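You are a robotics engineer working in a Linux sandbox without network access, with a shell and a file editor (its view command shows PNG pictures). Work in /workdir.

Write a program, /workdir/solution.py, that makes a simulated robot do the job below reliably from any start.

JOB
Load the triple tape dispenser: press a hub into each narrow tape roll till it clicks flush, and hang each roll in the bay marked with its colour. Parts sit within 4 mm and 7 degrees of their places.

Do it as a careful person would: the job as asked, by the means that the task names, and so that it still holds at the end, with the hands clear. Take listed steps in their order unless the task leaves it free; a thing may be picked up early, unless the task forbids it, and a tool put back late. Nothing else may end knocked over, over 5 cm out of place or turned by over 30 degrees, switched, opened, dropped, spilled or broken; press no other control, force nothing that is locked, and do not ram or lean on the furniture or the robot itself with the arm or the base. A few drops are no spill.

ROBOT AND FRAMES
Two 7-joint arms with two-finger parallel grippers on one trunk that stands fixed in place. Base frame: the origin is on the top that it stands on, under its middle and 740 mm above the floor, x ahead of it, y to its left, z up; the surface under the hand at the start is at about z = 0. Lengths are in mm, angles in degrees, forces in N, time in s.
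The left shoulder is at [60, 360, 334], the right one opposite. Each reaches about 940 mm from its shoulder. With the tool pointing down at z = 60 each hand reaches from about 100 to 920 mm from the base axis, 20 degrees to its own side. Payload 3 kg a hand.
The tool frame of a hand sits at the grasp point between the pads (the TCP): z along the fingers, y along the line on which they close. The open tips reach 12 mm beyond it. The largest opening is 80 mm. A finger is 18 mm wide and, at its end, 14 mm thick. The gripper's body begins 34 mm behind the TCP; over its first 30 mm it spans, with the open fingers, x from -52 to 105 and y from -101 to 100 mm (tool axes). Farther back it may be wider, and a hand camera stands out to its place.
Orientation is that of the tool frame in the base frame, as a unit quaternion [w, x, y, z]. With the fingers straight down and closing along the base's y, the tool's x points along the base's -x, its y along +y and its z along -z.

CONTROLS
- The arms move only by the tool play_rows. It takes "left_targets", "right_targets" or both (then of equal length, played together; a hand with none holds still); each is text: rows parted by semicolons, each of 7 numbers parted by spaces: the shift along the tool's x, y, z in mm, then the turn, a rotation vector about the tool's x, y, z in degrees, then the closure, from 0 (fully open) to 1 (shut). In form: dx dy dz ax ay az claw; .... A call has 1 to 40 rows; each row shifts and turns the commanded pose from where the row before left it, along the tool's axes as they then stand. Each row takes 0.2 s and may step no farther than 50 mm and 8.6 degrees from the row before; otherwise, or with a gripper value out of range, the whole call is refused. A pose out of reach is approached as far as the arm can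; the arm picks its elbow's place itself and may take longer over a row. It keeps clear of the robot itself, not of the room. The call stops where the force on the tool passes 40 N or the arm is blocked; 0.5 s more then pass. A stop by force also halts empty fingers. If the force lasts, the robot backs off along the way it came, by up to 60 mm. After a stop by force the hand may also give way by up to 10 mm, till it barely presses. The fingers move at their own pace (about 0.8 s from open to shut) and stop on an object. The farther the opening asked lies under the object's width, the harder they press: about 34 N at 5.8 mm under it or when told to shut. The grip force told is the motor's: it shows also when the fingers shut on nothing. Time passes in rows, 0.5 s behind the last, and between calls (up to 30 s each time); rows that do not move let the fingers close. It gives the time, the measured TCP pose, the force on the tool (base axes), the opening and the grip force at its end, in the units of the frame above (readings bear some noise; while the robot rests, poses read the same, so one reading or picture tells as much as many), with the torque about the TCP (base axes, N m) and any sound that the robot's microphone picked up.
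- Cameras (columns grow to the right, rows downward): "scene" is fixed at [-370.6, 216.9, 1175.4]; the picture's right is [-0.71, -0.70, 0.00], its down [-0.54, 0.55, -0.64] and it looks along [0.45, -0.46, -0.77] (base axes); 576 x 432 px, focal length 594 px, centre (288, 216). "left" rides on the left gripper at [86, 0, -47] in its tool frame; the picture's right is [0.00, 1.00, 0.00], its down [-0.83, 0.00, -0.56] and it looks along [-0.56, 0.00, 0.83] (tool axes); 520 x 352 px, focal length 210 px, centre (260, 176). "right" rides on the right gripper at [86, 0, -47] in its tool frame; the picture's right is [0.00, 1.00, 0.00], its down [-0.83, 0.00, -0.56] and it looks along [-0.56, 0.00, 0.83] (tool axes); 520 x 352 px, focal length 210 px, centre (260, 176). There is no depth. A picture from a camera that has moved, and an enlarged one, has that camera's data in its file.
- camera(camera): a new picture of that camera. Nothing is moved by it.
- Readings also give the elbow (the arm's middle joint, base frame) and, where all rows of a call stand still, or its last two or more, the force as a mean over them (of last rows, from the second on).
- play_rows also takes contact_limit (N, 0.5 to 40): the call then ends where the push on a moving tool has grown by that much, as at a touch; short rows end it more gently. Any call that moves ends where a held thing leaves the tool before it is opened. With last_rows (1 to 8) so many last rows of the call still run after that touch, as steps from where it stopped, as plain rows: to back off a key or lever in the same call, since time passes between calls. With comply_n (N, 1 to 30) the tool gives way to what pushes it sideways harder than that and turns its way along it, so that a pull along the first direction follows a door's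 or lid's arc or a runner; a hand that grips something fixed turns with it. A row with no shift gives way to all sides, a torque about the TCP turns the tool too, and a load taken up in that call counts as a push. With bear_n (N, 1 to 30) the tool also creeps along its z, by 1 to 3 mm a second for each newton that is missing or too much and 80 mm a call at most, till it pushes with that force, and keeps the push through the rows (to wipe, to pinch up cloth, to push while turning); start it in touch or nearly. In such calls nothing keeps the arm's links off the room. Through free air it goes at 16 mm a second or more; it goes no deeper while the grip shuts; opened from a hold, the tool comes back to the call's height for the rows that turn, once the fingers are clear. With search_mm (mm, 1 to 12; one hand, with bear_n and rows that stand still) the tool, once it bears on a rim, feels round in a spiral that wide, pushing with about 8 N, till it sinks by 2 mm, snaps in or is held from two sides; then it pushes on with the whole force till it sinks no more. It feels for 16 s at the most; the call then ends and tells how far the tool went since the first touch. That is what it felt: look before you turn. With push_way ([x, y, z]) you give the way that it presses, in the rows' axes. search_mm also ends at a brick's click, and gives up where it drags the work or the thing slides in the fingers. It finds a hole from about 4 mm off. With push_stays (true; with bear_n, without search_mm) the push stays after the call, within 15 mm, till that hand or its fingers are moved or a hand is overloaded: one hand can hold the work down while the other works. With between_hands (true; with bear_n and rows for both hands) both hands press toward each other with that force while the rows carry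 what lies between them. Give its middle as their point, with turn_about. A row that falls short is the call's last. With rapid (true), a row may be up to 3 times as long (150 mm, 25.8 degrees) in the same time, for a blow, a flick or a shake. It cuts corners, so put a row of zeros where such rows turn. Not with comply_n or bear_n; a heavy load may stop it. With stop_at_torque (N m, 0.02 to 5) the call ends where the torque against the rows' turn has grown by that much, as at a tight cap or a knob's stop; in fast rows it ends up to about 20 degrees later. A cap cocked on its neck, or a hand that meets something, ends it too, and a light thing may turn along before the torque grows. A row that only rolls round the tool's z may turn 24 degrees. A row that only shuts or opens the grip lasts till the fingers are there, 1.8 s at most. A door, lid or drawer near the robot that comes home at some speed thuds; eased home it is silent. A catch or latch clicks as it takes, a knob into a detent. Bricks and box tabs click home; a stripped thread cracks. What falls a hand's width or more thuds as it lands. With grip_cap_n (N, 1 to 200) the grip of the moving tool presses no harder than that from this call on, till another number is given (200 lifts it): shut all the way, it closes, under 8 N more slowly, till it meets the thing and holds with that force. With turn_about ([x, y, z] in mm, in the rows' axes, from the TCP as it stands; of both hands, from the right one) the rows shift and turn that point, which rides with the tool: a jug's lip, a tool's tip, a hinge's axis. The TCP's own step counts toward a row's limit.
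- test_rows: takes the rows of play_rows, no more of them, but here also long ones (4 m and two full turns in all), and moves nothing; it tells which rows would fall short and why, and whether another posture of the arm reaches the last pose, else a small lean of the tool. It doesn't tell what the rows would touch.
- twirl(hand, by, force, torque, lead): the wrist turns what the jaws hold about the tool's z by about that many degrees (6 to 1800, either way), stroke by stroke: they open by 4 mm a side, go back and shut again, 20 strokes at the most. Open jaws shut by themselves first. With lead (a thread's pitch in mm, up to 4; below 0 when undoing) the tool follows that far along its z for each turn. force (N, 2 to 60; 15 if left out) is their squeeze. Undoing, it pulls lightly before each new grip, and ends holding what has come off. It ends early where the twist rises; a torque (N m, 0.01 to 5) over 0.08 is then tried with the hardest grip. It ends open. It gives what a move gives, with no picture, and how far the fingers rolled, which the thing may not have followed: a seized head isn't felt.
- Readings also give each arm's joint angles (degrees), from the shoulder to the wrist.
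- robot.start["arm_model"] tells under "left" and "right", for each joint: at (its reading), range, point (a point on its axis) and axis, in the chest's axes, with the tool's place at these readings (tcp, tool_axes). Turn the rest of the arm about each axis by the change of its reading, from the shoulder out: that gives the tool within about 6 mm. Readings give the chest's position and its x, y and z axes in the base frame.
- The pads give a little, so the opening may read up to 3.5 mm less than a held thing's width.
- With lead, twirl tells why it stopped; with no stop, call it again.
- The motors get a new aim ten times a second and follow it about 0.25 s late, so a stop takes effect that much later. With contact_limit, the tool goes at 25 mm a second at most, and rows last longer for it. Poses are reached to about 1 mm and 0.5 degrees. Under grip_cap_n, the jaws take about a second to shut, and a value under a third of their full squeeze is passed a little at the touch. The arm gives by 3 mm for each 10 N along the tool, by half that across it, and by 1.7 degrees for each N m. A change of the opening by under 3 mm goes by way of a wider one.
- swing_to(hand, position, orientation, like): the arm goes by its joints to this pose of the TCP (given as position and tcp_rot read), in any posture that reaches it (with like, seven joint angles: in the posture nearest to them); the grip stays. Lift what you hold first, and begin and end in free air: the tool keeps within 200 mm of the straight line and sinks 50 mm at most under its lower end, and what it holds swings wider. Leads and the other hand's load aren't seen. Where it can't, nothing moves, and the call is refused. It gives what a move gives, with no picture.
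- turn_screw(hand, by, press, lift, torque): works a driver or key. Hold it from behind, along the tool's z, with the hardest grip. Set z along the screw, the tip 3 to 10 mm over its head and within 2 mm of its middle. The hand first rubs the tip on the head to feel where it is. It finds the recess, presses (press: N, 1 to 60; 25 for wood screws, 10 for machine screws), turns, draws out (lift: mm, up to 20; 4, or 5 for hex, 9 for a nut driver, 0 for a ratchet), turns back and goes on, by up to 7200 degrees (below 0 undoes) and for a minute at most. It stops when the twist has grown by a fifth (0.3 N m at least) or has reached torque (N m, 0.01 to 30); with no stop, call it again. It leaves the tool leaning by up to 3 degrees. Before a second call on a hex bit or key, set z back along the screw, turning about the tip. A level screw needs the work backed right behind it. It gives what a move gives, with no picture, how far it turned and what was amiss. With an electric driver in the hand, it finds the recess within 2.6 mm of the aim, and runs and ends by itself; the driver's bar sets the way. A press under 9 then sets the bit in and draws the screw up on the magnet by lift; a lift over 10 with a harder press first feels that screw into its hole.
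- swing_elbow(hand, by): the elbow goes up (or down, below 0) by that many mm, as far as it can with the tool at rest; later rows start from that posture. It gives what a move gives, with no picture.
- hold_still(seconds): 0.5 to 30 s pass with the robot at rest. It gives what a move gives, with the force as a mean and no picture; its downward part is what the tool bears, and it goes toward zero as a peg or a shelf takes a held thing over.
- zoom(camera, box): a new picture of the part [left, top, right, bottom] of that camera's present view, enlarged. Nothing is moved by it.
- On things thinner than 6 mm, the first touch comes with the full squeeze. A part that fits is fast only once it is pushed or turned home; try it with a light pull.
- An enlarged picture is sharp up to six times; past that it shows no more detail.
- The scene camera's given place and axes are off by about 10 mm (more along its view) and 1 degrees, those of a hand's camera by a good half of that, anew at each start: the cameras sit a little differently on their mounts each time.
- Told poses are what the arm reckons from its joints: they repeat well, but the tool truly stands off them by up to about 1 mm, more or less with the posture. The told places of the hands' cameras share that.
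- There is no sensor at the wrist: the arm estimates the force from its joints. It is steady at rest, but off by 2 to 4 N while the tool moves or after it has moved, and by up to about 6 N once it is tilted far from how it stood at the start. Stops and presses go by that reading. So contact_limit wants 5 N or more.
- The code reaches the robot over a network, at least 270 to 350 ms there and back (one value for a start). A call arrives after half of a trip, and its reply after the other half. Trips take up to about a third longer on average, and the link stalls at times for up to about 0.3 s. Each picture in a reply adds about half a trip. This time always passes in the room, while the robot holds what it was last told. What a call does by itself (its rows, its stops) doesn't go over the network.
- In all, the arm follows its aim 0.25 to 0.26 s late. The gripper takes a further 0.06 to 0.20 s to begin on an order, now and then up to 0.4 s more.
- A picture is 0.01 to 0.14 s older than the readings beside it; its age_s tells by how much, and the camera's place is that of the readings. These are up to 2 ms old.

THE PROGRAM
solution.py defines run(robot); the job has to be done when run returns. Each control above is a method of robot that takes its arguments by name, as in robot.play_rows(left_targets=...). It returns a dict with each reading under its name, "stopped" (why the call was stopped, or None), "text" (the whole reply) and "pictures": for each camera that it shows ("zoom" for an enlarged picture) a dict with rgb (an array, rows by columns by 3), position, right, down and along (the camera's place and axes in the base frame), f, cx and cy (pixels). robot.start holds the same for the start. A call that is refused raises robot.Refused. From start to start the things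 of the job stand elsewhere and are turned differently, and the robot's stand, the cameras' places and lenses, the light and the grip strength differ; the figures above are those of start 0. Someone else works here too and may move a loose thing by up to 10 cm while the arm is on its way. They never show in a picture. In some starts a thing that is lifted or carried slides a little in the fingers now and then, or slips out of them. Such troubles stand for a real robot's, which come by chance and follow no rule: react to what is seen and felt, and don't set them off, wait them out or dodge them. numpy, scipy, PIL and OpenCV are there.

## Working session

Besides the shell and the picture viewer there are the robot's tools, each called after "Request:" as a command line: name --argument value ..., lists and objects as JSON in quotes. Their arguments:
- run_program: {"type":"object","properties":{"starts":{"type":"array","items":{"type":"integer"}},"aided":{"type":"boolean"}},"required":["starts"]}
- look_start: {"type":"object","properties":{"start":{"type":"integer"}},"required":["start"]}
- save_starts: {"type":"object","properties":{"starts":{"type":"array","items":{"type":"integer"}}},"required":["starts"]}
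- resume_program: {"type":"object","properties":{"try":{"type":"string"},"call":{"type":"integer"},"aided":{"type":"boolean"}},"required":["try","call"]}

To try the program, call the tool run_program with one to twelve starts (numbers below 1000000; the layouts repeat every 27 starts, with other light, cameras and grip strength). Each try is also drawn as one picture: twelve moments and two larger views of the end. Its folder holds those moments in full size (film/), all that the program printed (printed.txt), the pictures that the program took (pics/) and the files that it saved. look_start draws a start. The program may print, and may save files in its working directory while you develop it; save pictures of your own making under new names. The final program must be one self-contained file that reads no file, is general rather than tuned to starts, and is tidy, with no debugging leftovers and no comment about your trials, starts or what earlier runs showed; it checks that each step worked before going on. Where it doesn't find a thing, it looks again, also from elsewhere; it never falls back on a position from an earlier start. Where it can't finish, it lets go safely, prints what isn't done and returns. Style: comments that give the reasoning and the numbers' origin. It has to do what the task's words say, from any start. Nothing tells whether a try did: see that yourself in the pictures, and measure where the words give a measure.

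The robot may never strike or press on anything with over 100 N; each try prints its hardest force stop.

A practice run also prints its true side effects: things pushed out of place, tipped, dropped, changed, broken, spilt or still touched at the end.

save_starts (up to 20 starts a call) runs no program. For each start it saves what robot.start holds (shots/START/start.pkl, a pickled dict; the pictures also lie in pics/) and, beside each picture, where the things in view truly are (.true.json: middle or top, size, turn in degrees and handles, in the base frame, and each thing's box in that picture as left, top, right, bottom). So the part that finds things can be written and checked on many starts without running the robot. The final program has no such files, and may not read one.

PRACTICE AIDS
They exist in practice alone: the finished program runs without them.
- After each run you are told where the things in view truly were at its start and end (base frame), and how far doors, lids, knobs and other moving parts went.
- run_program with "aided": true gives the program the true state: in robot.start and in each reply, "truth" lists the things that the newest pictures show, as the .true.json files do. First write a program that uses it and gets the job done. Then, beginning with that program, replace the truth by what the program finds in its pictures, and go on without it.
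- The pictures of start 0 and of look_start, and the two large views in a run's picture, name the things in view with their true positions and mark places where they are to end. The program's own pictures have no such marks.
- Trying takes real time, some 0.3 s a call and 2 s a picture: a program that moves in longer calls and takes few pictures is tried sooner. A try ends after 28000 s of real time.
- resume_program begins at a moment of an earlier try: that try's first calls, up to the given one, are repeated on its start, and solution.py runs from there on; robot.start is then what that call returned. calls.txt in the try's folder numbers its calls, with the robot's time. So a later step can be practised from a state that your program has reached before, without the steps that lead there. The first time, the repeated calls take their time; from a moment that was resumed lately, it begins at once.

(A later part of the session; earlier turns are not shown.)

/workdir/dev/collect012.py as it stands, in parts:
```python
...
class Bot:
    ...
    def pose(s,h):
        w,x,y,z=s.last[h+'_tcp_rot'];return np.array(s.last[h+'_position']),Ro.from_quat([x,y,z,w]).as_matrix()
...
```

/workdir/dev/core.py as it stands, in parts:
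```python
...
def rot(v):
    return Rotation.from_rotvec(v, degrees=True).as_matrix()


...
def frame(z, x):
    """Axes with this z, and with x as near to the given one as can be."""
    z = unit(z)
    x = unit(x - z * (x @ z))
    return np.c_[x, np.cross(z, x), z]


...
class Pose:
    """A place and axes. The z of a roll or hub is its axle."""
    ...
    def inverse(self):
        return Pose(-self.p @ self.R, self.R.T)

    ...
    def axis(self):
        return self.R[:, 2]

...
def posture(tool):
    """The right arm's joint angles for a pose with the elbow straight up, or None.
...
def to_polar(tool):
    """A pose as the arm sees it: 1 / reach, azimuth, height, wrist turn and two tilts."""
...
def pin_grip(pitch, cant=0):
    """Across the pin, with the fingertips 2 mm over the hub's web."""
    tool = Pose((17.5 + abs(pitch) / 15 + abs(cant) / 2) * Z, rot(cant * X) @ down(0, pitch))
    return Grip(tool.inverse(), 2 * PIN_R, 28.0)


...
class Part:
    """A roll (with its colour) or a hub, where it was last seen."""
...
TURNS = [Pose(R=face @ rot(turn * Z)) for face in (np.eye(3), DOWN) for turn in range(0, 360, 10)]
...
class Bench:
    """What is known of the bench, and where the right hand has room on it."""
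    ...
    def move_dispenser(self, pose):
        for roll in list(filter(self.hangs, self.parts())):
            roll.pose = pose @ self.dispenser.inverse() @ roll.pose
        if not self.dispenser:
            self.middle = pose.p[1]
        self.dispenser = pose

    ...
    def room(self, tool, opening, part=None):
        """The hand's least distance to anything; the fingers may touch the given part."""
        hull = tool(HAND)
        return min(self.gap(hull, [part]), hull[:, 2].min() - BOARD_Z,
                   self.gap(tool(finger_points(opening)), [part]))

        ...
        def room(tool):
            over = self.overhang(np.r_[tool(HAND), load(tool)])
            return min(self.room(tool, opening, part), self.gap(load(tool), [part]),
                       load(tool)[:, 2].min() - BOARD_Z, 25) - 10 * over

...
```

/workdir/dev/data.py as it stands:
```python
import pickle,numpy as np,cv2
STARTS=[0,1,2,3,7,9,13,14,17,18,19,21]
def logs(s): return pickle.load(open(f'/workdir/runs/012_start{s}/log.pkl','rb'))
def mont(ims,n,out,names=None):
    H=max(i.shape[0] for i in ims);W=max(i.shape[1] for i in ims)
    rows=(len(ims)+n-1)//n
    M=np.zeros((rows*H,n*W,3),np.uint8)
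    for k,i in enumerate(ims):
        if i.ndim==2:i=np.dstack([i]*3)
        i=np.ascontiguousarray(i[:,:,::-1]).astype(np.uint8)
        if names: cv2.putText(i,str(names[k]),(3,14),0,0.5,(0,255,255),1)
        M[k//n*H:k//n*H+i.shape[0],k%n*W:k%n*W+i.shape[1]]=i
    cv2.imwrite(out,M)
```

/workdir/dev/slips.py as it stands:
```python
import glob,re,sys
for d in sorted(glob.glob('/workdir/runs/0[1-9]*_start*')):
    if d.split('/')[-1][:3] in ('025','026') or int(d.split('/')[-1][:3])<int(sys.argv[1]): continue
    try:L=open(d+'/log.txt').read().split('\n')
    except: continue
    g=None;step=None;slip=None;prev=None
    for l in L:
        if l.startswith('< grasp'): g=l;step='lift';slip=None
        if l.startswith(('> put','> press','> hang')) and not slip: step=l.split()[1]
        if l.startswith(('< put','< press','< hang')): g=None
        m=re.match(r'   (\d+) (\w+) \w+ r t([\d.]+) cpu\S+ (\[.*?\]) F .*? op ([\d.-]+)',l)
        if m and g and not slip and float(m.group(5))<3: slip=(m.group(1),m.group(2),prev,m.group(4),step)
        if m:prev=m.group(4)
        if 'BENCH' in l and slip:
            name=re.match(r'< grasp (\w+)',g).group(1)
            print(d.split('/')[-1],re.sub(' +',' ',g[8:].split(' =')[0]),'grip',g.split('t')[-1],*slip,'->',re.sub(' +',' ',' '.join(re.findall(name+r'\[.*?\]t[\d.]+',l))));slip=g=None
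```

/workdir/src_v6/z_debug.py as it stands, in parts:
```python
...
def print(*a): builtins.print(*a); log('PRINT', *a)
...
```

View /tmp/a.png

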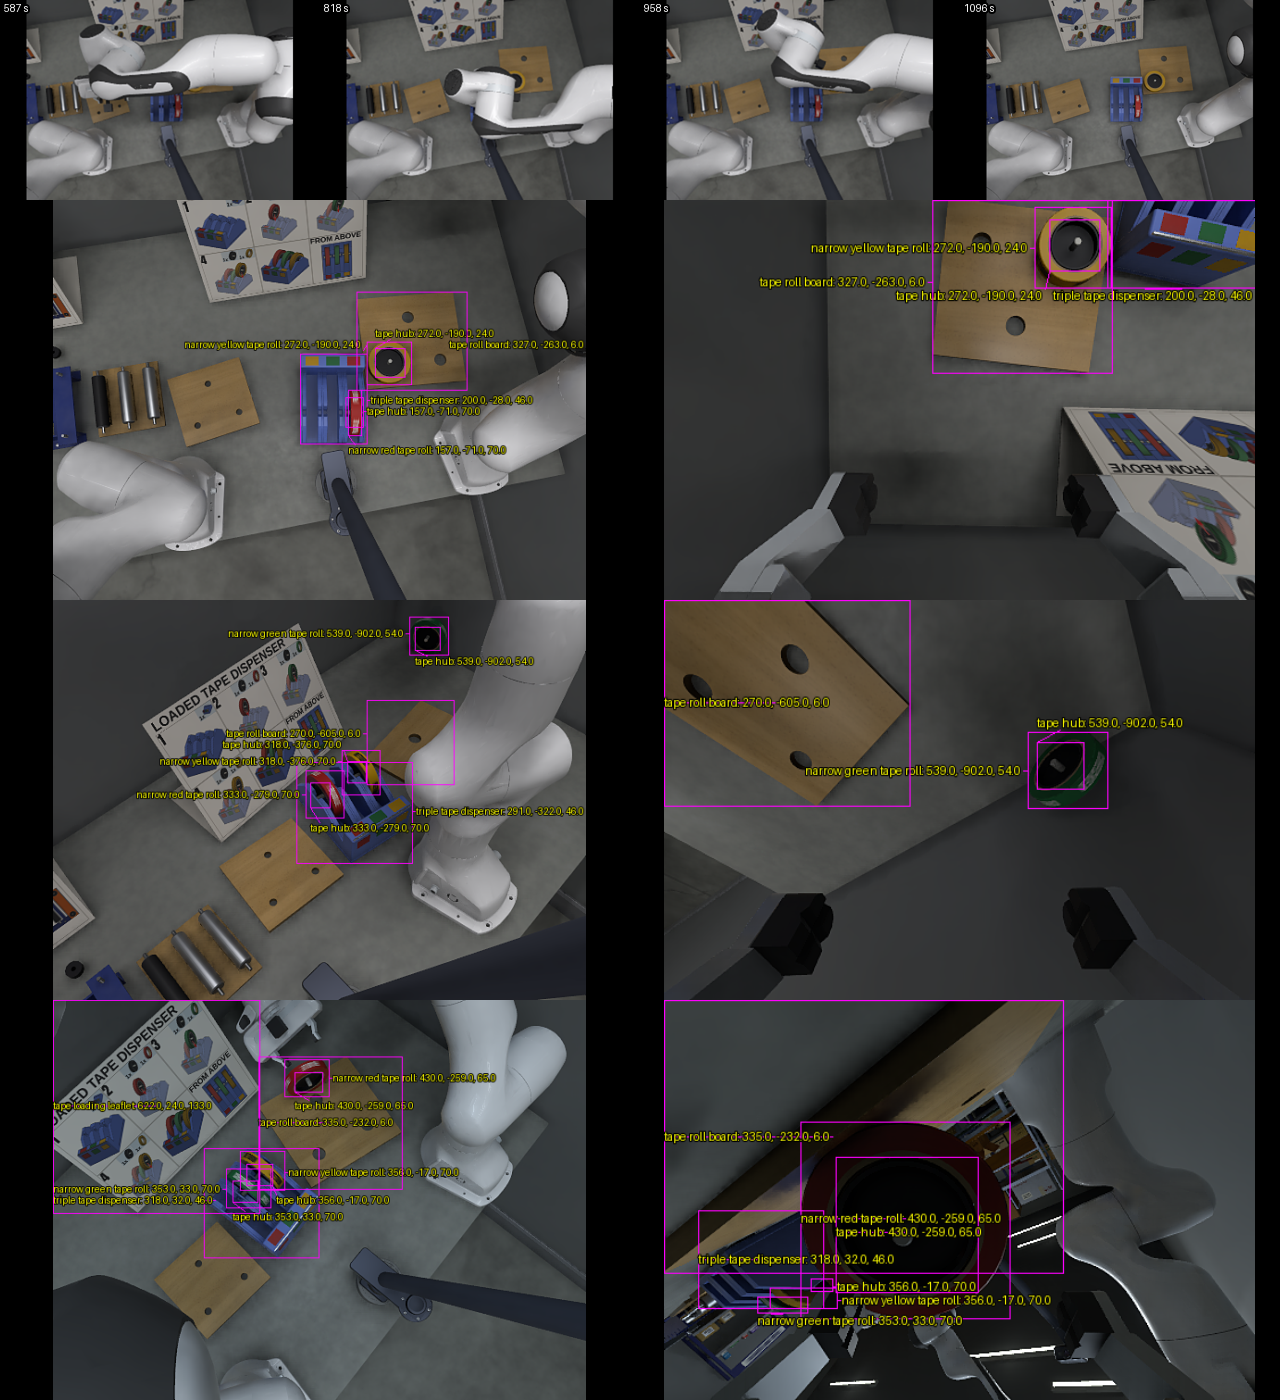

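```bash
cd /workdir && sed -i "s/in ('025','026')/in ('025','026','028')/" dev/slips.py && python dev/slips.py 19 | sed 's/  */ /g; s/\[ /[/g; s/\.[0-9 ]/ /g; s/_start/_/; s/  */ /g; s/ \]/]/g' > /tmp/s.txt; wc -l /tmp/s.txt; grep -c "^[0-9_]* hub" /tmp/s.txt; grep -v "^[0-9_]* hub" /tmp/s.txt | grep "grip \(8\|9\)[0-9]" | sed 's/grip [0-9]* [0-9]* [a-z]* \[[^]]*\]//'; ls -d runs/019* runs/02[0-479]* runs/03* | wc -l
```

```text
102 /tmp/s.txt
30
022_42 red[351 -688 66]t90  [401 , -328 , 173] hang -> red[400 -328 71]t89 
022_46 red[364 -130 66]t90  [396 , 32 , 255] hang -> red[334 -148 66]t90 
022_47 yellow[335 -158 66]t90  [334 , -159 , 167] lift -> yellow[332 -159 66]t90 
022_50 red[332 -616 66]t90  [373 , -405 , 264] hang -> red[449 -334 46]t42 
023_114 green[360 -268 66]t90  [371 , -264 , 166] lift -> green[668 -240 21]t0 
023_126 green[402 -303 66]t90  [359 , -122 , 266] hang -> green[471 -175 24]t0 
024_114 green[417 -410 54]t90  [427 , -373 , 261] hang -> green[515 -390 47]t5 
027_223 yellow[324 -633 66]t90  [324 , -633 , 166] lift -> yellow[633 -639 54]t90 
027_226 red[423 -604 66]t90  [406 , -293 , 266] hang -> red[574 -527 21]t0 
027_226 green[312 -655 66]t90  [311 , -655 , 167] lift -> green[304 -663 66]t90 
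027_227 green[267 -702 66]t90  [267 , -702 , 167] lift -> green[273 -701 66]t90 
027_227 yellow[330 -571 66]t90  [349 , -510 , 262] hang -> yellow[332 -571 66]t90 
027_228 red[418 -395 66]t90  [418 , -395 , 167] lift -> red[543 -482 21]t0 
027_228 green[418 -396 66]t90  [243 , -65 , 136] hang -> green[243 -65 68]t90 
029_143 yellow[302 92 66]t90  [339 , -364 , 65] put -> yellow[349 -364 47]t29 
029_150 red[354 -687 66]t90  [402 , -328 , 209] hang -> red[402 -329 70.]t89 
029_161 green[423 -272 66]t90  [423 , -272 , 167] lift -> green[422 -269 66]t90 
029_161 yellow[419 -271 66]t90  [420 , -271 , 166] lift -> yellow[333 -495 54]t90 
030_301 red[369 -625 66]t90  [390 , -563 , 262] hang -> red[320 -568 33]t0 
030_309 yellow[435 -373 66]t90  [440 , -336 , 260] hang -> yellow[437 -376 66]t90 
032_312 red[355 -692 66.]t90  [407 , -487 , 265] hang -> red[431 -520 21]t0 
032_312 green[164 -719 66]t90  [303 , -599 , 264] hang -> green[133 -758 21]t6 
032_312 yellow[297 -633 66]t90  [297 , -633 , 167] lift -> yellow[301 -626 66]t90 
032_315 red[419 -282 66]t90  [419 , -282 , 167] hang -> red[416 -282 66]t90 
032_318 yellow[282 -669 66]t90  [346 , -610 , 209] hang -> yellow[377 -546 51]t60 
032_320 red[331 -613 66]t90  [370 , -508 , 262] hang -> red[337 -609 66]t90 
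032_321 green[245 -709 66]t90  [369 , -384 , 260] hang -> green[539 -903 54]t90 
032_322 red[427 -264 66]t90  [422 , -85 , 265] hang -> red[479 -2 24]t11 
98
```

```bash
cd /workdir && cp -r src src_v7 && grep -v "^[0-9_]* hub" /tmp/s.txt | grep "grip [34][0-9] " | sed 's/grip [0-9]* [0-9]* [a-z]* \[[^]]*\]//'; cat > /tmp/m.py <<'E'
import sys;sys.path.insert(0,'/workdir/dev')
from rp import *
b=Bench();b.move_dispenser(Pose([291,-322,0],rot(-99*Z)));b.board=Pose([270,-605,0],rot(-82*Z));b.leaflet=Pose([450,-272,0])
r=b.rolls['green']=Part(Pose([539.7,-903.6,54],frame(rot(109*Z)[:,0],Z)),'green');b.filled={'green'};print(b.wall)
for p in (45,-35,-45,60):
  g=pin_grip(p)
  for t in TURNS:
    tool=r.pose@t@g.pose.inverse()
    if tool.axis[2]<-.5 and tool.axis[1]<0:print(p,tool.p,tool.axis,to_polar(tool)[3].round(),posture(tool),round(b.room(tool,28,r)))
E
python /tmp/m.py
```

```text
019_1 yellow[262 -374 24]t0 grip 30 ,16 0,36 0] 31 go [302 , -350 , 79] [305 , -352 , 79] put -> yellow[267 -379 24]t0 
019_1 yellow[268 -379 24]t0 grip 30 ,16 0,36 0] 61 go [302 , -349 , 31] [307 , -355 , 79] lift -> yellow[277 -374 24]t0 
020_7 red[324 -598 24]t0  [333 , -604 , 90] lift -> red[324 -598 24]t0 
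021_37 red[410 -573 24]t0  [405 , -583 , 90] lift -> red[407 -583 24]t0 
021_37 red[407 -582 24]t0  [401 , -590 , 90] lift -> red[406 -582 24]t0 
022_41 red[424 -310 24]t0  [424 , -375 , 110] put -> red[417 -317 24]t0 
022_42 red[327 -662 24]t0  [345 , -701 , 102] put -> red[390 -663 33]t23 
022_42 red[391 -663 34]t24  [396 , -661 , 102] lift -> red[402 -670 22]t10 
022_44 green[234 -603 24]t0  [266 , -634 , 159] put -> green[293 -560 33]t0 
022_44 green[293 -561 33]t0  [352 , -579 , 108] put -> green[378 -518 33]t0 
022_45 green[260 -326 24]t0  [283 , -325 , 159] put -> green[302 -314 33]t0 
022_45 green[303 -315 33]t0  [313 , -313 , 159] put -> green[312 -313 33]t0 
022_46 green[185 -242 20]t9  [265 , -269 , 78] put -> green[244 -231 24]t0 
022_46 red[394 -159 24]t0  [388 , -154 , 112] put -> red[382 -152 24]t0 
022_46 yellow[270 -88 24]t0  [287 , -96 , 110] put -> yellow[318 -103 33]t0 
022_47 red[364 -188 21]t0  [366 , -181 , 96] put -> red[370 -151 33]t0 
022_47 red[370 -151 33]t0  [358 , -182 , 111] put -> red[339 -153 33]t0 
022_47 yellow[231 -135 21]t0  [240 , -139 , 87] lift -> yellow[230 -135 24]t0 
022_50 red[307 -592 24]t0  [323 , -608 , 96] put -> red[357 -608 31]t23 
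023_114 yellow[205 -223 24.]t0  [294 , -187 , 98] put -> yellow[250 -206 33]t0 
027_226 red[409 -574 24]t0  [408 , -584 , 91] lift -> red[407 -579 24]t0 
029_135 yellow[132 -533 20]t8  [173 , -519 , 80] lift -> yellow[131 -529 19]t8 
029_148 green[257 -521 24]t0  [266 , -529 , 92] put -> green[261 -527 24]t0 
029_148 green[261 -527 24]t0  [269 , -533 , 90] lift -> green[263 -526 24]t0 
029_161 green[218 -302 24]t0  [237 , -345 , 79] lift -> green[218 -306 24]t0 
030_301 red[344 -600 24]t0  [353 , -607 , 90] put -> red[353 -609 24]t0 
030_307 green[285 -634 24]t0  [291 , -643 , 90] lift -> green[284 -635 24]t0 
032_312 red[327 -663 24]t0  [347 , -685 , 97] put -> red[354 -680 33]t15 
032_312 yellow[230 -561 24]t0  [237 , -569 , 90] put -> yellow[238 -568 24]t0 
032_318 red[316 -704 24]t0  [323 , -711 , 90] lift -> red[318 -702 21]t0 
032_323 yellow[279 -171 24]t0  [314 , -170 , 159] put -> yellow[307 -165 33.]t0 
-932.0
45 [ 533.  -884.2   54. ] [ 0.7 -0.5 -0.5] 40.0 None -17
45 [ 533.  -884.2   54. ] [ 0.6 -0.6 -0.6] 36.0 None -2
45 [ 533.  -884.2   54. ] [ 0.5 -0.6 -0.7] 31.0 None 1
45 [ 533.  -884.2   54. ] [ 0.3 -0.6 -0.7] 27.0 None 2
45 [ 533.  -884.2   54. ] [ 0.2 -0.7 -0.7] 23.0 None 4
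45 [ 533.  -884.2   54. ] [ 0.1 -0.7 -0.7] 19.0 None 2
45 [ 533.  -884.2   54. ] [ 0.  -0.7 -0.7] 15.0 [-45.1  45.4  -0.   99.  -95.   31.9 102. ] 1
45 [ 533.  -884.2   54. ] [-0.1 -0.8 -0.6] 10.0 [-42.5  46.5  -0.   97.9 -90.7  40.4  93. ] -2
45 [ 533.  -884.2   54. ] [-0.2 -0.8 -0.5] 6.0 [-39.9  48.3  -0.   95.8 -88.8  49.   86. ] -17
-35 [ 533.2 -884.8   54. ] [ 0.3 -0.8 -0.6] -157.0 None 21
-35 [ 533.2 -884.8   54. ] [ 0.2 -0.8 -0.6] -162.0 None 20
-35 [ 533.2 -884.8   54. ] [ 0.1 -0.8 -0.5] -167.0 None 7
-35 [ 533.2 -884.8   54. ] [ 0.5 -0.7 -0.5] -146.0 None 7
-35 [ 533.2 -884.8   54. ] [ 0.4 -0.7 -0.6] -152.0 None 15
-45 [ 533.  -884.2   54. ] [ 0.2 -0.7 -0.7] -157.0 None 6
-45 [ 533.  -884.2   54. ] [ 0.1 -0.7 -0.7] -161.0 None 11
-45 [ 533.  -884.2   54. ] [ 0.  -0.7 -0.7] -165.0 [-45.1  45.4  -0.   99.  -95.   31.9 -78. ] 14
-45 [ 533.  -884.2   54. ] [-0.1 -0.8 -0.6] -170.0 [-42.5  46.5  -0.   97.9 -90.7  40.4 -87. ] -2
-45 [ 533.  -884.2   54. ] [-0.2 -0.8 -0.5] -174.0 [-39.9  48.3  -0.   95.8 -88.8  49.  -94. ] -17
-45 [ 533.  -884.2   54. ] [ 0.7 -0.5 -0.5] -140.0 None -17
-45 [ 533.  -884.2   54. ] [ 0.6 -0.6 -0.6] -144.0 None -7
-45 [ 533.  -884.2   54. ] [ 0.5 -0.6 -0.7] -149.0 None -3
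-45 [ 533.  -884.2   54. ] [ 0.3 -0.6 -0.7] -153.0 None 2
60 [ 532.7 -883.3   54. ] [ 0.8 -0.3 -0.6] 37.0 None -24
60 [ 532.7 -883.3   54. ] [ 0.7 -0.3 -0.7] 34.0 None -9
60 [ 532.7 -883.3   54. ] [ 0.6 -0.3 -0.8] 31.0 [-59.6  52.2  -0.   99.  -66.3 -20.8  91. ] 7
60 [ 532.7 -883.3   54. ] [ 0.4 -0.4 -0.8] 29.0 [-40.8  47.4  -0.   97.   89.7   0.3 -54. ] 9
60 [ 532.7 -883.3   54. ] [ 0.3 -0.4 -0.9] 26.0 [-54.2  46.3  -0.  102.1 -61.5   0.1  81. ] 10
60 [ 532.7 -883.3   54. ] [ 0.2 -0.5 -0.9] 23.0 [-51.3  45.1  -0.  101.2 -62.2  11.   79. ] 12
60 [ 532.7 -883.3   54. ] [ 0.  -0.5 -0.9] 20.0 [-48.2  44.9  -0.   99.4 -63.1  21.9  77. ] 15
60 [ 532.7 -883.3   54. ] [-0.1 -0.6 -0.8] 18.0 [-45.1  45.8  -0.   96.9 -63.4  32.7  74. ] 18
60 [ 532.7 -883.3   54. ] [-0.2 -0.6 -0.8] 15.0 [-42.2  47.7  -0.   93.2 -65.   43.4  72. ] 7
60 [ 532.7 -883.3   54. ] [-0.4 -0.7 -0.7] 12.0 [-39.4  50.6  -0.   89.1 -66.3  53.7  69. ] -9
60 [ 532.7 -883.3   54. ] [-0.5 -0.7 -0.6] 9.0 [-36.8  54.2  -0.   84.5 -67.8  63.6  65. ] -24
```

```bash
cd /workdir && wc -l src/*.py && cat build.sh && cat src/a_base.py && cat src/c_motion.py
```

```text
  156 src/a_base.py
  479 src/b_vision.py
  230 src/c_motion.py
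  374 src/d_bench.py
  569 src/e_job.py
   70 src/z_debug.py
 1878 total
#!/bin/bash
cd /workdir
cat src/a_base.py src/b_vision.py src/c_motion.py src/d_bench.py src/e_job.py > dev/core.py
if [ "$1" = final ]; then cp dev/core.py solution.py; else cat dev/core.py src/z_debug.py $1 > solution.py; fi
python -c "import solution" && wc -l solution.py
"""Loads the triple tape dispenser.

The right hand and its camera do the work:
1. look over the bench and calibrate the camera's mount on what it sees;
2. lay each roll over a hole of the roll board, as the hub's pin stands out of the roll;
3. take a hub by its pin and press it in till it snaps;
4. stand the roll on its edge, take it anew by its faces, and lower it into its bay.
Every step begins with a close look and ends with a check. The next step is always chosen from
what was seen last, so a thing that was moved or slipped is found again and dealt with anew.

Lengths are in mm, angles in degrees, forces in N.
"""
import collections
import contextlib
import copy
import itertools
import re

import cv2
import numpy as np
from scipy.ndimage import uniform_filter
from scipy.optimize import least_squares
from scipy.spatial.transform import Rotation

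X, Y, Z = np.eye(3)

# Sizes of the parts, as measured in calibrated pictures.
ROLL_R, TAPE_R, BORE_R = 54.0, 41.5, 38.0  # outside, border of tape and cardboard core, bore
WALL_R = (ROLL_R + BORE_R) / 2
HALF = 12.0                                # half the width of a roll and of a hub's drum
HUB_R = 37.5
# Where the corners of the chamfers at their rims appear, as radius and height.
ROLL_RIM, HUB_RIM = [(53.2, 11.7), (53.8, 11.1)], [(35.8, HALF), (HUB_R, 8.0)]
PIN_R, PIN_HALF = 5.0, 21.0
PIN_TOP = 43.5                             # between 42 on the bench and 45 in a board's hole
BOARD_HALF, BOARD_Z, HOLE_R = np.array([130.0, 122.0]), 12.0, 15.0
HOLES = np.array([[-70.0, -60.6, BOARD_Z], [70.0, -60.6, BOARD_Z], [0.0, 60.6, BOARD_Z]])
# The dispenser, in its own frame: x across the bays, y from the cutter to the back, z up.
BAY_X = {"red": -50.0, "green": 0.0, "yellow": 50.0}
DISPENSER_HALF = np.array([78.0, 105.0])
MARK_Y, MARK_Z, MARK_HALF = -86.0, 93.0, np.array([15.6, 10.7])
WALL_Z, SLOT_Y, AXLE_Z = 90.0, 35.0, 70.0
# The leaflet is a sheet of A4 that leans back; its frame lies at the middle of its lower edge.
SHEET_HALF, UP_SHEET = 210.0, np.array([0.454, 0.0, 0.891])


class Setback(Exception):
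    """A step did not work; the bench has to be looked at again."""


class Moved(Setback):
    """A part was found again at another place, so the step has to be planned anew."""


# ---------------------------------------------------------------------------------- geometry

def norm(v):
    return np.linalg.norm(v, axis=-1)


def unit(v):
    return v / norm(v)[..., None]


def rot(v):
    return Rotation.from_rotvec(v, degrees=True).as_matrix()


def rotvec(R):
    return Rotation.from_matrix(R).as_rotvec(degrees=True)


def bearing(v):
    return np.degrees(np.arctan2(v[1], v[0]))


def apart(a, b):
    """The distance of two points as seen from above."""
    return norm((a - b)[..., :2])


def frame(z, x):
    """Axes with this z, and with x as near to the given one as can be."""
    z = unit(z)
    x = unit(x - z * (x @ z))
    return np.c_[x, np.cross(z, x), z]


def spokes(n):
    angle = np.linspace(0, 2 * np.pi, n, endpoint=False)
    return np.c_[np.cos(angle), np.sin(angle), np.zeros(n)]


def grid(xs, ys, zs):
    return np.array(list(itertools.product(xs, ys, zs)), float)


def outside(excess):
    """The distance to a box from how far a point lies beyond its faces; below 0 inside."""
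    return norm(np.maximum(excess, 0)) + np.minimum(excess.max(-1), 0)


def to_cylinder(points, radius, half):
    return outside(np.c_[norm(points[:, :2]) - radius, abs(points[:, 2]) - half])


def to_dispenser(points):
    """The distance to its hull: the cutter's block, and walls that slope to 50 at both ends."""
    top = np.interp(points[..., 1], [-70, 0, 70, 105], [52, WALL_Z, WALL_Z, 52])
    walls = abs(points) - [*DISPENSER_HALF, 0]
    walls[..., 2] = 0.8 * (points[..., 2] - top)
    block = abs(points - MARK_Y * Y) - [DISPENSER_HALF[0], 19, MARK_Z + 2]
    return np.minimum(outside(walls), outside(block))


def to_leaflet(points):
    """The distance to the sheet and its stand, 265 high and 193 deep, with 5 to spare."""
    x, y, z = points.T
    ahead = points @ np.cross(UP_SHEET, Y)
    return outside(np.c_[ahead, abs(y) - SHEET_HALF, x - 193, z - 265]) - 5


class Pose:
    """A place and axes. The z of a roll or hub is its axle."""

    def __init__(self, p=(0, 0, 0), R=np.eye(3)):
        self.p, self.R = np.array(p, float), np.array(R, float)

    def __matmul__(self, other):
        return Pose(self.p + self.R @ other.p, self.R @ other.R)

    def __add__(self, shift):
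        return Pose(self.p + shift, self.R)

    def __call__(self, points):
        return np.asarray(points) @ self.R.T + self.p

    def local(self, points):
        return (points - self.p) @ self.R

    def inverse(self):
        return Pose(-self.p @ self.R, self.R.T)

    @property
    def axis(self):
        return self.R[:, 2]

    @property
    def tilt(self):
        return np.degrees(np.arccos(min(1.0, abs(self.R[2, 2]))))


def turned_like(pose, like):
    """The same place of a round part, with axes as near to those of another pose as can be."""
    return Pose(pose.p, frame(pose.axis * np.copysign(1, pose.axis @ like.axis), like.R[:, 0]))


# ------------------------------------------------------------------------------------ motion

SHOULDER = np.array([60.0, -360.0, 334.0])  # the right one
DOWN = np.diag([1.0, -1.0, -1.0])           # fingers down, camera side toward x
# From the arm's model: each joint's axis and the link behind it.
LINKS = [(Z, 0 * Z), (Y, 0 * Z), (Z, 82.5 * X + 316 * Z), (Y, 384 * Z - 82.5 * X),
         (Z, 0 * Z), (Y, -88 * X), (Z, 207 * Z)]
# Where the arm is at ease: within the joints' ranges, and with the elbow about upright (joint 3).
LOWEST = np.array([-161, -96, -30, 9, -161, -30, -206])
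HIGHEST = np.array([161, 96, 30, 172, 161, 176, 116])


def down(yaw, pitch=0.0):
    """Tool axes with the camera side toward yaw. A positive pitch raises that side."""
    return rot(yaw * Z) @ DOWN @ rot(pitch * Y)


def chain(joints):
    """The frames of the right arm's joints and of its tool: 3 is the elbow, 4 the wrist."""
    frames = [Pose(SHOULDER)]
    for angle, (axis, link) in zip(joints, LINKS):
        frames.append(frames[-1] @ Pose(R=rot(angle * axis)) @ Pose(link))
    return frames


def follow(joints, tool):
    """The joint angles after a short straight move, for which the arm turns its joints least."""
    for share in (0.5, 1, 1):
        *frames, end = chain(joints)
        axes = np.array([joint.R @ axis for joint, (axis, _) in zip(frames, LINKS)])
        speeds = np.c_[np.radians(np.cross(axes, end.p - [joint.p for joint in frames])), axes]
        miss = np.r_[tool.p - end.p, rotvec(tool.R @ end.R.T)]
        joints = joints + share * miss @ np.linalg.pinv(speeds)
    return joints


def posture(tool):
    """The right arm's joint angles for a pose with the elbow straight up, or None.

    Each angle of the last joint fixes the wrist's place and so the arm; the right one has
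    joint 6 square to the forearm. The ranges leave room for the elbow's drift.
    """
    if not -198 < to_polar(tool)[3] < 108:  # a leaning hand has to straighten up on its way
        return None
    q7 = np.radians(np.arange(-198.0, 108.0))
    cos, sin = np.cos(q7)[:, None], np.sin(q7)[:, None]
    x6, y6 = cos * tool.R[:, 0] - sin * tool.R[:, 1], sin * tool.R[:, 0] + cos * tool.R[:, 1]
    wrist = tool.p + 88 * x6 - 207 * tool.axis - SHOULDER
    upper, fore = np.hypot(82.5, 316), np.hypot(82.5, 384)
    bend = np.clip((norm(wrist) ** 2 - upper ** 2 - fore ** 2) / (2 * upper * fore), -1, 1)
    q4 = np.arccos(bend) + np.arctan2(82.5, 316) + np.arctan2(82.5, 384)
    q1 = np.arctan2(wrist[:, 1], wrist[:, 0])
    q2 = np.arctan2(norm(wrist[:, :2]), wrist[:, 2]) - np.arctan2(
        82.5 - 82.5 * np.cos(q4) + 384 * np.sin(q4), 316 + 82.5 * np.sin(q4) + 384 * np.cos(q4))
    x4, y4, z4 = Rotation.from_euler("ZY", np.c_[q1, q2 + q4]).as_matrix().transpose(2, 0, 1)
    q5 = np.arctan2(-(x4 * y6).sum(1), (y4 * y6).sum(1))
    q6 = np.arctan2(-(z4 * x6).sum(1), z4 @ tool.axis)
    joints = np.degrees(np.c_[q1, q2, 0 * q1, q4, q5, q6, q7])
    skew = abs((z4 * y6).sum(1))
    skew += ((joints < [-140, -90, -1, 40, -95, -25, -200])
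             | (joints > [140, 90, 1, 171, 95, 170, 110])).any(1)
    return joints[skew.argmin()] if skew.min() < 0.015 else None


def to_polar(tool):
    """A pose as the arm sees it: 1 / reach, azimuth, height, wrist turn and two tilts."""
    lean = np.cross(tool.axis, -Z)
    upright = rot(unit(lean + 1e-9) * np.degrees(np.arcsin(min(1, norm(lean))))) @ tool.R
    azimuth = bearing(tool.p - SHOULDER)
    turn = (azimuth + 180 - bearing(upright[:, 0]) + 225) % 360 - 225  # joint 7's range
    return np.r_[1 / apart(tool.p, SHOULDER), azimuth, tool.p[2], turn,
                 rotvec(upright.T @ tool.R)[:2]]


def from_polar(polar):
    nearness, azimuth, z, turn, tilt_x, tilt_y = polar
    x, y, _ = SHOULDER + rot(azimuth * Z)[:, 0] / nearness
    return Pose([x, y, z], down(azimuth + 180 - turn) @ rot([tilt_x, tilt_y, 0]))


def through(corners):
    """Poses a row apart that lead from the first corner through the others."""
    poses = []
    for one, other in zip(corners, corners[1:]):
        a, b = to_polar(one), to_polar(other)
        n = int(np.ceil(max(norm(other.p - one.p) / 32, abs(b - a)[3:].max() / 7) - 0.2))
        poses += [from_polar(a + (b - a) * (i + 1) / n) for i in range(n)]
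    return [*poses[:-1], corners[-1]]


# Points on the hand's hull in the tool frame: the gripper's body, the box on its back, the
# camera with its stalk, and the wrist.
HAND = np.r_[grid([-25, 0, 25], np.linspace(-100, 100, 9), [-34, -70, -105]),
             grid([-52], [-13, 13], [-40, -82]),
             grid([88], [-16, 16], [-34, -80]), grid([65, 105], [-16, 16], [-57]),
             *(55 * spokes(8) - z * Z for z in (130, 190, 250))]


def finger_points(opening):
    """Points on both fingers. They are 14 thick at the pads and flare out behind them."""
    finger = np.concatenate([grid([-9, 0, 9], [0, thick], [z])
                             for z, thick in ((12, 14), (0, 15), (-12, 21), (-24, 28))])
    finger[:, 1] += opening / 2
    return np.r_[finger, finger * [1, -1, 1]]


def drum_points(radius):
    return np.r_[radius * spokes(16) + HALF * Z, radius * spokes(16) - HALF * Z]


class Arm:
    """One arm with its gripper, and its latest readings."""

    def __init__(self, robot, side):
        self.robot, self.side = robot, side
        self.sounds = []
        self.note(robot.start)
        self.closure = float(np.clip(1 - self.opening / 80, 0, 1))

    def note(self, reply):
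        w, x, y, z = reply[f"{self.side}_tcp_rot"]
        self.pose = Pose(reply[f"{self.side}_position"],
                         Rotation.from_quat([x, y, z, w]).as_matrix())
        self.opening = reply[f"{self.side}_opening"]
        self.joints = np.array(reply[f"{self.side}_joint angles"])
        self.stopped = reply.get("stopped")
        # A hub's catch snaps as it takes and pops as it lets go.
        self.sounds += re.findall("snap|pop", reply.get("text", "").partition("heard")[2])

    def play(self, rows, **options):
        for first in range(0, len(rows), 40):
            text = ";".join(" ".join(f"{v:.3f}" for v in (*row, self.closure))
                            for row in rows[first:first + 40])
            self.note(self.robot.play_rows(**{f"{self.side}_targets": text}, **options))
            if self.stopped:
                break

    def rows(self, poses, step):
        rows, now = [], self.pose
        for pose in poses:
            turn = rotvec(now.R.T @ pose.R)
            n = int(max(norm(pose.p - now.p) / step, norm(turn) / 8)) + 1
            rows += [(*(pose.p - now.p) / n @ now.R @ rot(turn * i / n), *turn / n)
                     for i in range(n)]
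            now = pose
        return rows

    def go(self, *poses, step=40):
        """Moves through free air, where any stop is a setback."""
        self.play(self.rows(poses, step))
        if self.stopped or norm(self.pose.p - poses[-1].p) > 12:
            raise Setback(f"the {self.side} hand did not get there ({self.stopped})")

    def feel(self, *poses, step=5):
        """Moves slowly till it touches something; tells how far from the goal it ended."""
        # The force reading wanders by up to 4 N in motion, so 8 N is a sure touch.
        self.play(self.rows(poses, step), contact_limit=8)
        return norm(self.pose.p - poses[-1].p)

    def jaws(self, opening):
        if abs(1 - opening / 80 - self.closure) > 0.01:
            self.closure = 1 - opening / 80
            self.play([np.zeros(6)])
            if self.stopped:  # a stop halts the fingers too
                self.play([np.zeros(6)])

    def holds(self, width):
        """Whether the shut fingers are on something this wide; the pads give up to 3.5 mm."""
        return self.closure == 1 and width - 3.5 < self.opening < width + 3

    def swing(self, pose, like):
        x, y, z, w = Rotation.from_matrix(pose.R).as_quat().tolist()
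        self.note(self.robot.swing_to(hand=self.side, position=pose.p.tolist(),
                                      orientation=[w, x, y, z], like=list(map(float, like))))
        if self.stopped:
            raise Setback(f"the {self.side} arm was stopped ({self.stopped})")


# The pose of a held part in the tool frame, its width between the pads, and the opening on the
# way in. That leaves 9 to 13 mm of play a side, as far as the hub's rim and the bore allow.
Grip = collections.namedtuple("Grip", "pose width opening")


def pin_grip(pitch, cant=0):
    """Across the pin, with the fingertips 2 mm over the hub's web."""
    tool = Pose((17.5 + abs(pitch) / 15 + abs(cant) / 2) * Z, rot(cant * X) @ down(0, pitch))
    return Grip(tool.inverse(), 2 * PIN_R, 28.0)


def wall_grip(pitch, side):
    """On a roll's wall, with the fingertips 4 mm over its lower face."""
    tool = Pose([0, side * WALL_R, 4 + abs(pitch) / 10], down(0, pitch))
    return Grip(tool.inverse(), ROLL_R - BORE_R, 36.0)


def edge_grips(radius):
    """On both faces of a standing part.

    On a roll the fingertips end 3.5 short of the hub's face, as they would push the hub out of
    its catch. On a hub they only take the rim, which stands out of a bay far enough.
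    """
    middle = (51.3 if radius == ROLL_R else 40.5) * Z
    return [Grip(Pose(middle, frame(Y, X)), 2 * HALF, opening) for opening in (50.0, BAY_OPENING)]


def span_grip(pitch):
    """Across a hub's drum, which leaves 2.5 of play a side, and 3 to the gripper's body."""
    return Grip(Pose(6.5 * Z, down(0, pitch).T), 2 * HUB_R, 80.0)


BAY_OPENING = 31.0  # any wider, and the fingers would touch the roll in the next bay
PITCHES = (0, 10, 20, 30, 45, -10, -20, -35)  # leaning reaches parts beside an arm's foot
PIN_GRIPS = [pin_grip(pitch) for pitch in PITCHES]
# A hub can tip by 16 degrees on its pin, so in a tight place the hand may lean sideways too.
CANTED_GRIPS = [pin_grip(pitch, cant) for pitch in PITCHES for cant in (14, -14)]
# For a hub that has lodged in a gap, with its pin out of reach.
SPAN_GRIPS = [span_grip(pitch) for pitch in range(30, 151, 15)]
WALL_GRIPS = [wall_grip(pitch, side) for pitch in PITCHES[:5] for side in (1, -1)]


def way_out(tool, grip):
    """The direction in which open fingers leave the part: along its axle, or straight back."""
    return (tool @ grip.pose).axis if grip.width < 2 * HALF else -tool.axis


def above(tool, back=15.0, up=Z):
    """Where a hold is approached from: 35 up, which frees pin and bore, then back along the
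    fingers, which stays in reach beside the arm's foot."""
    return tool + (35 * up - back * tool.axis)
```

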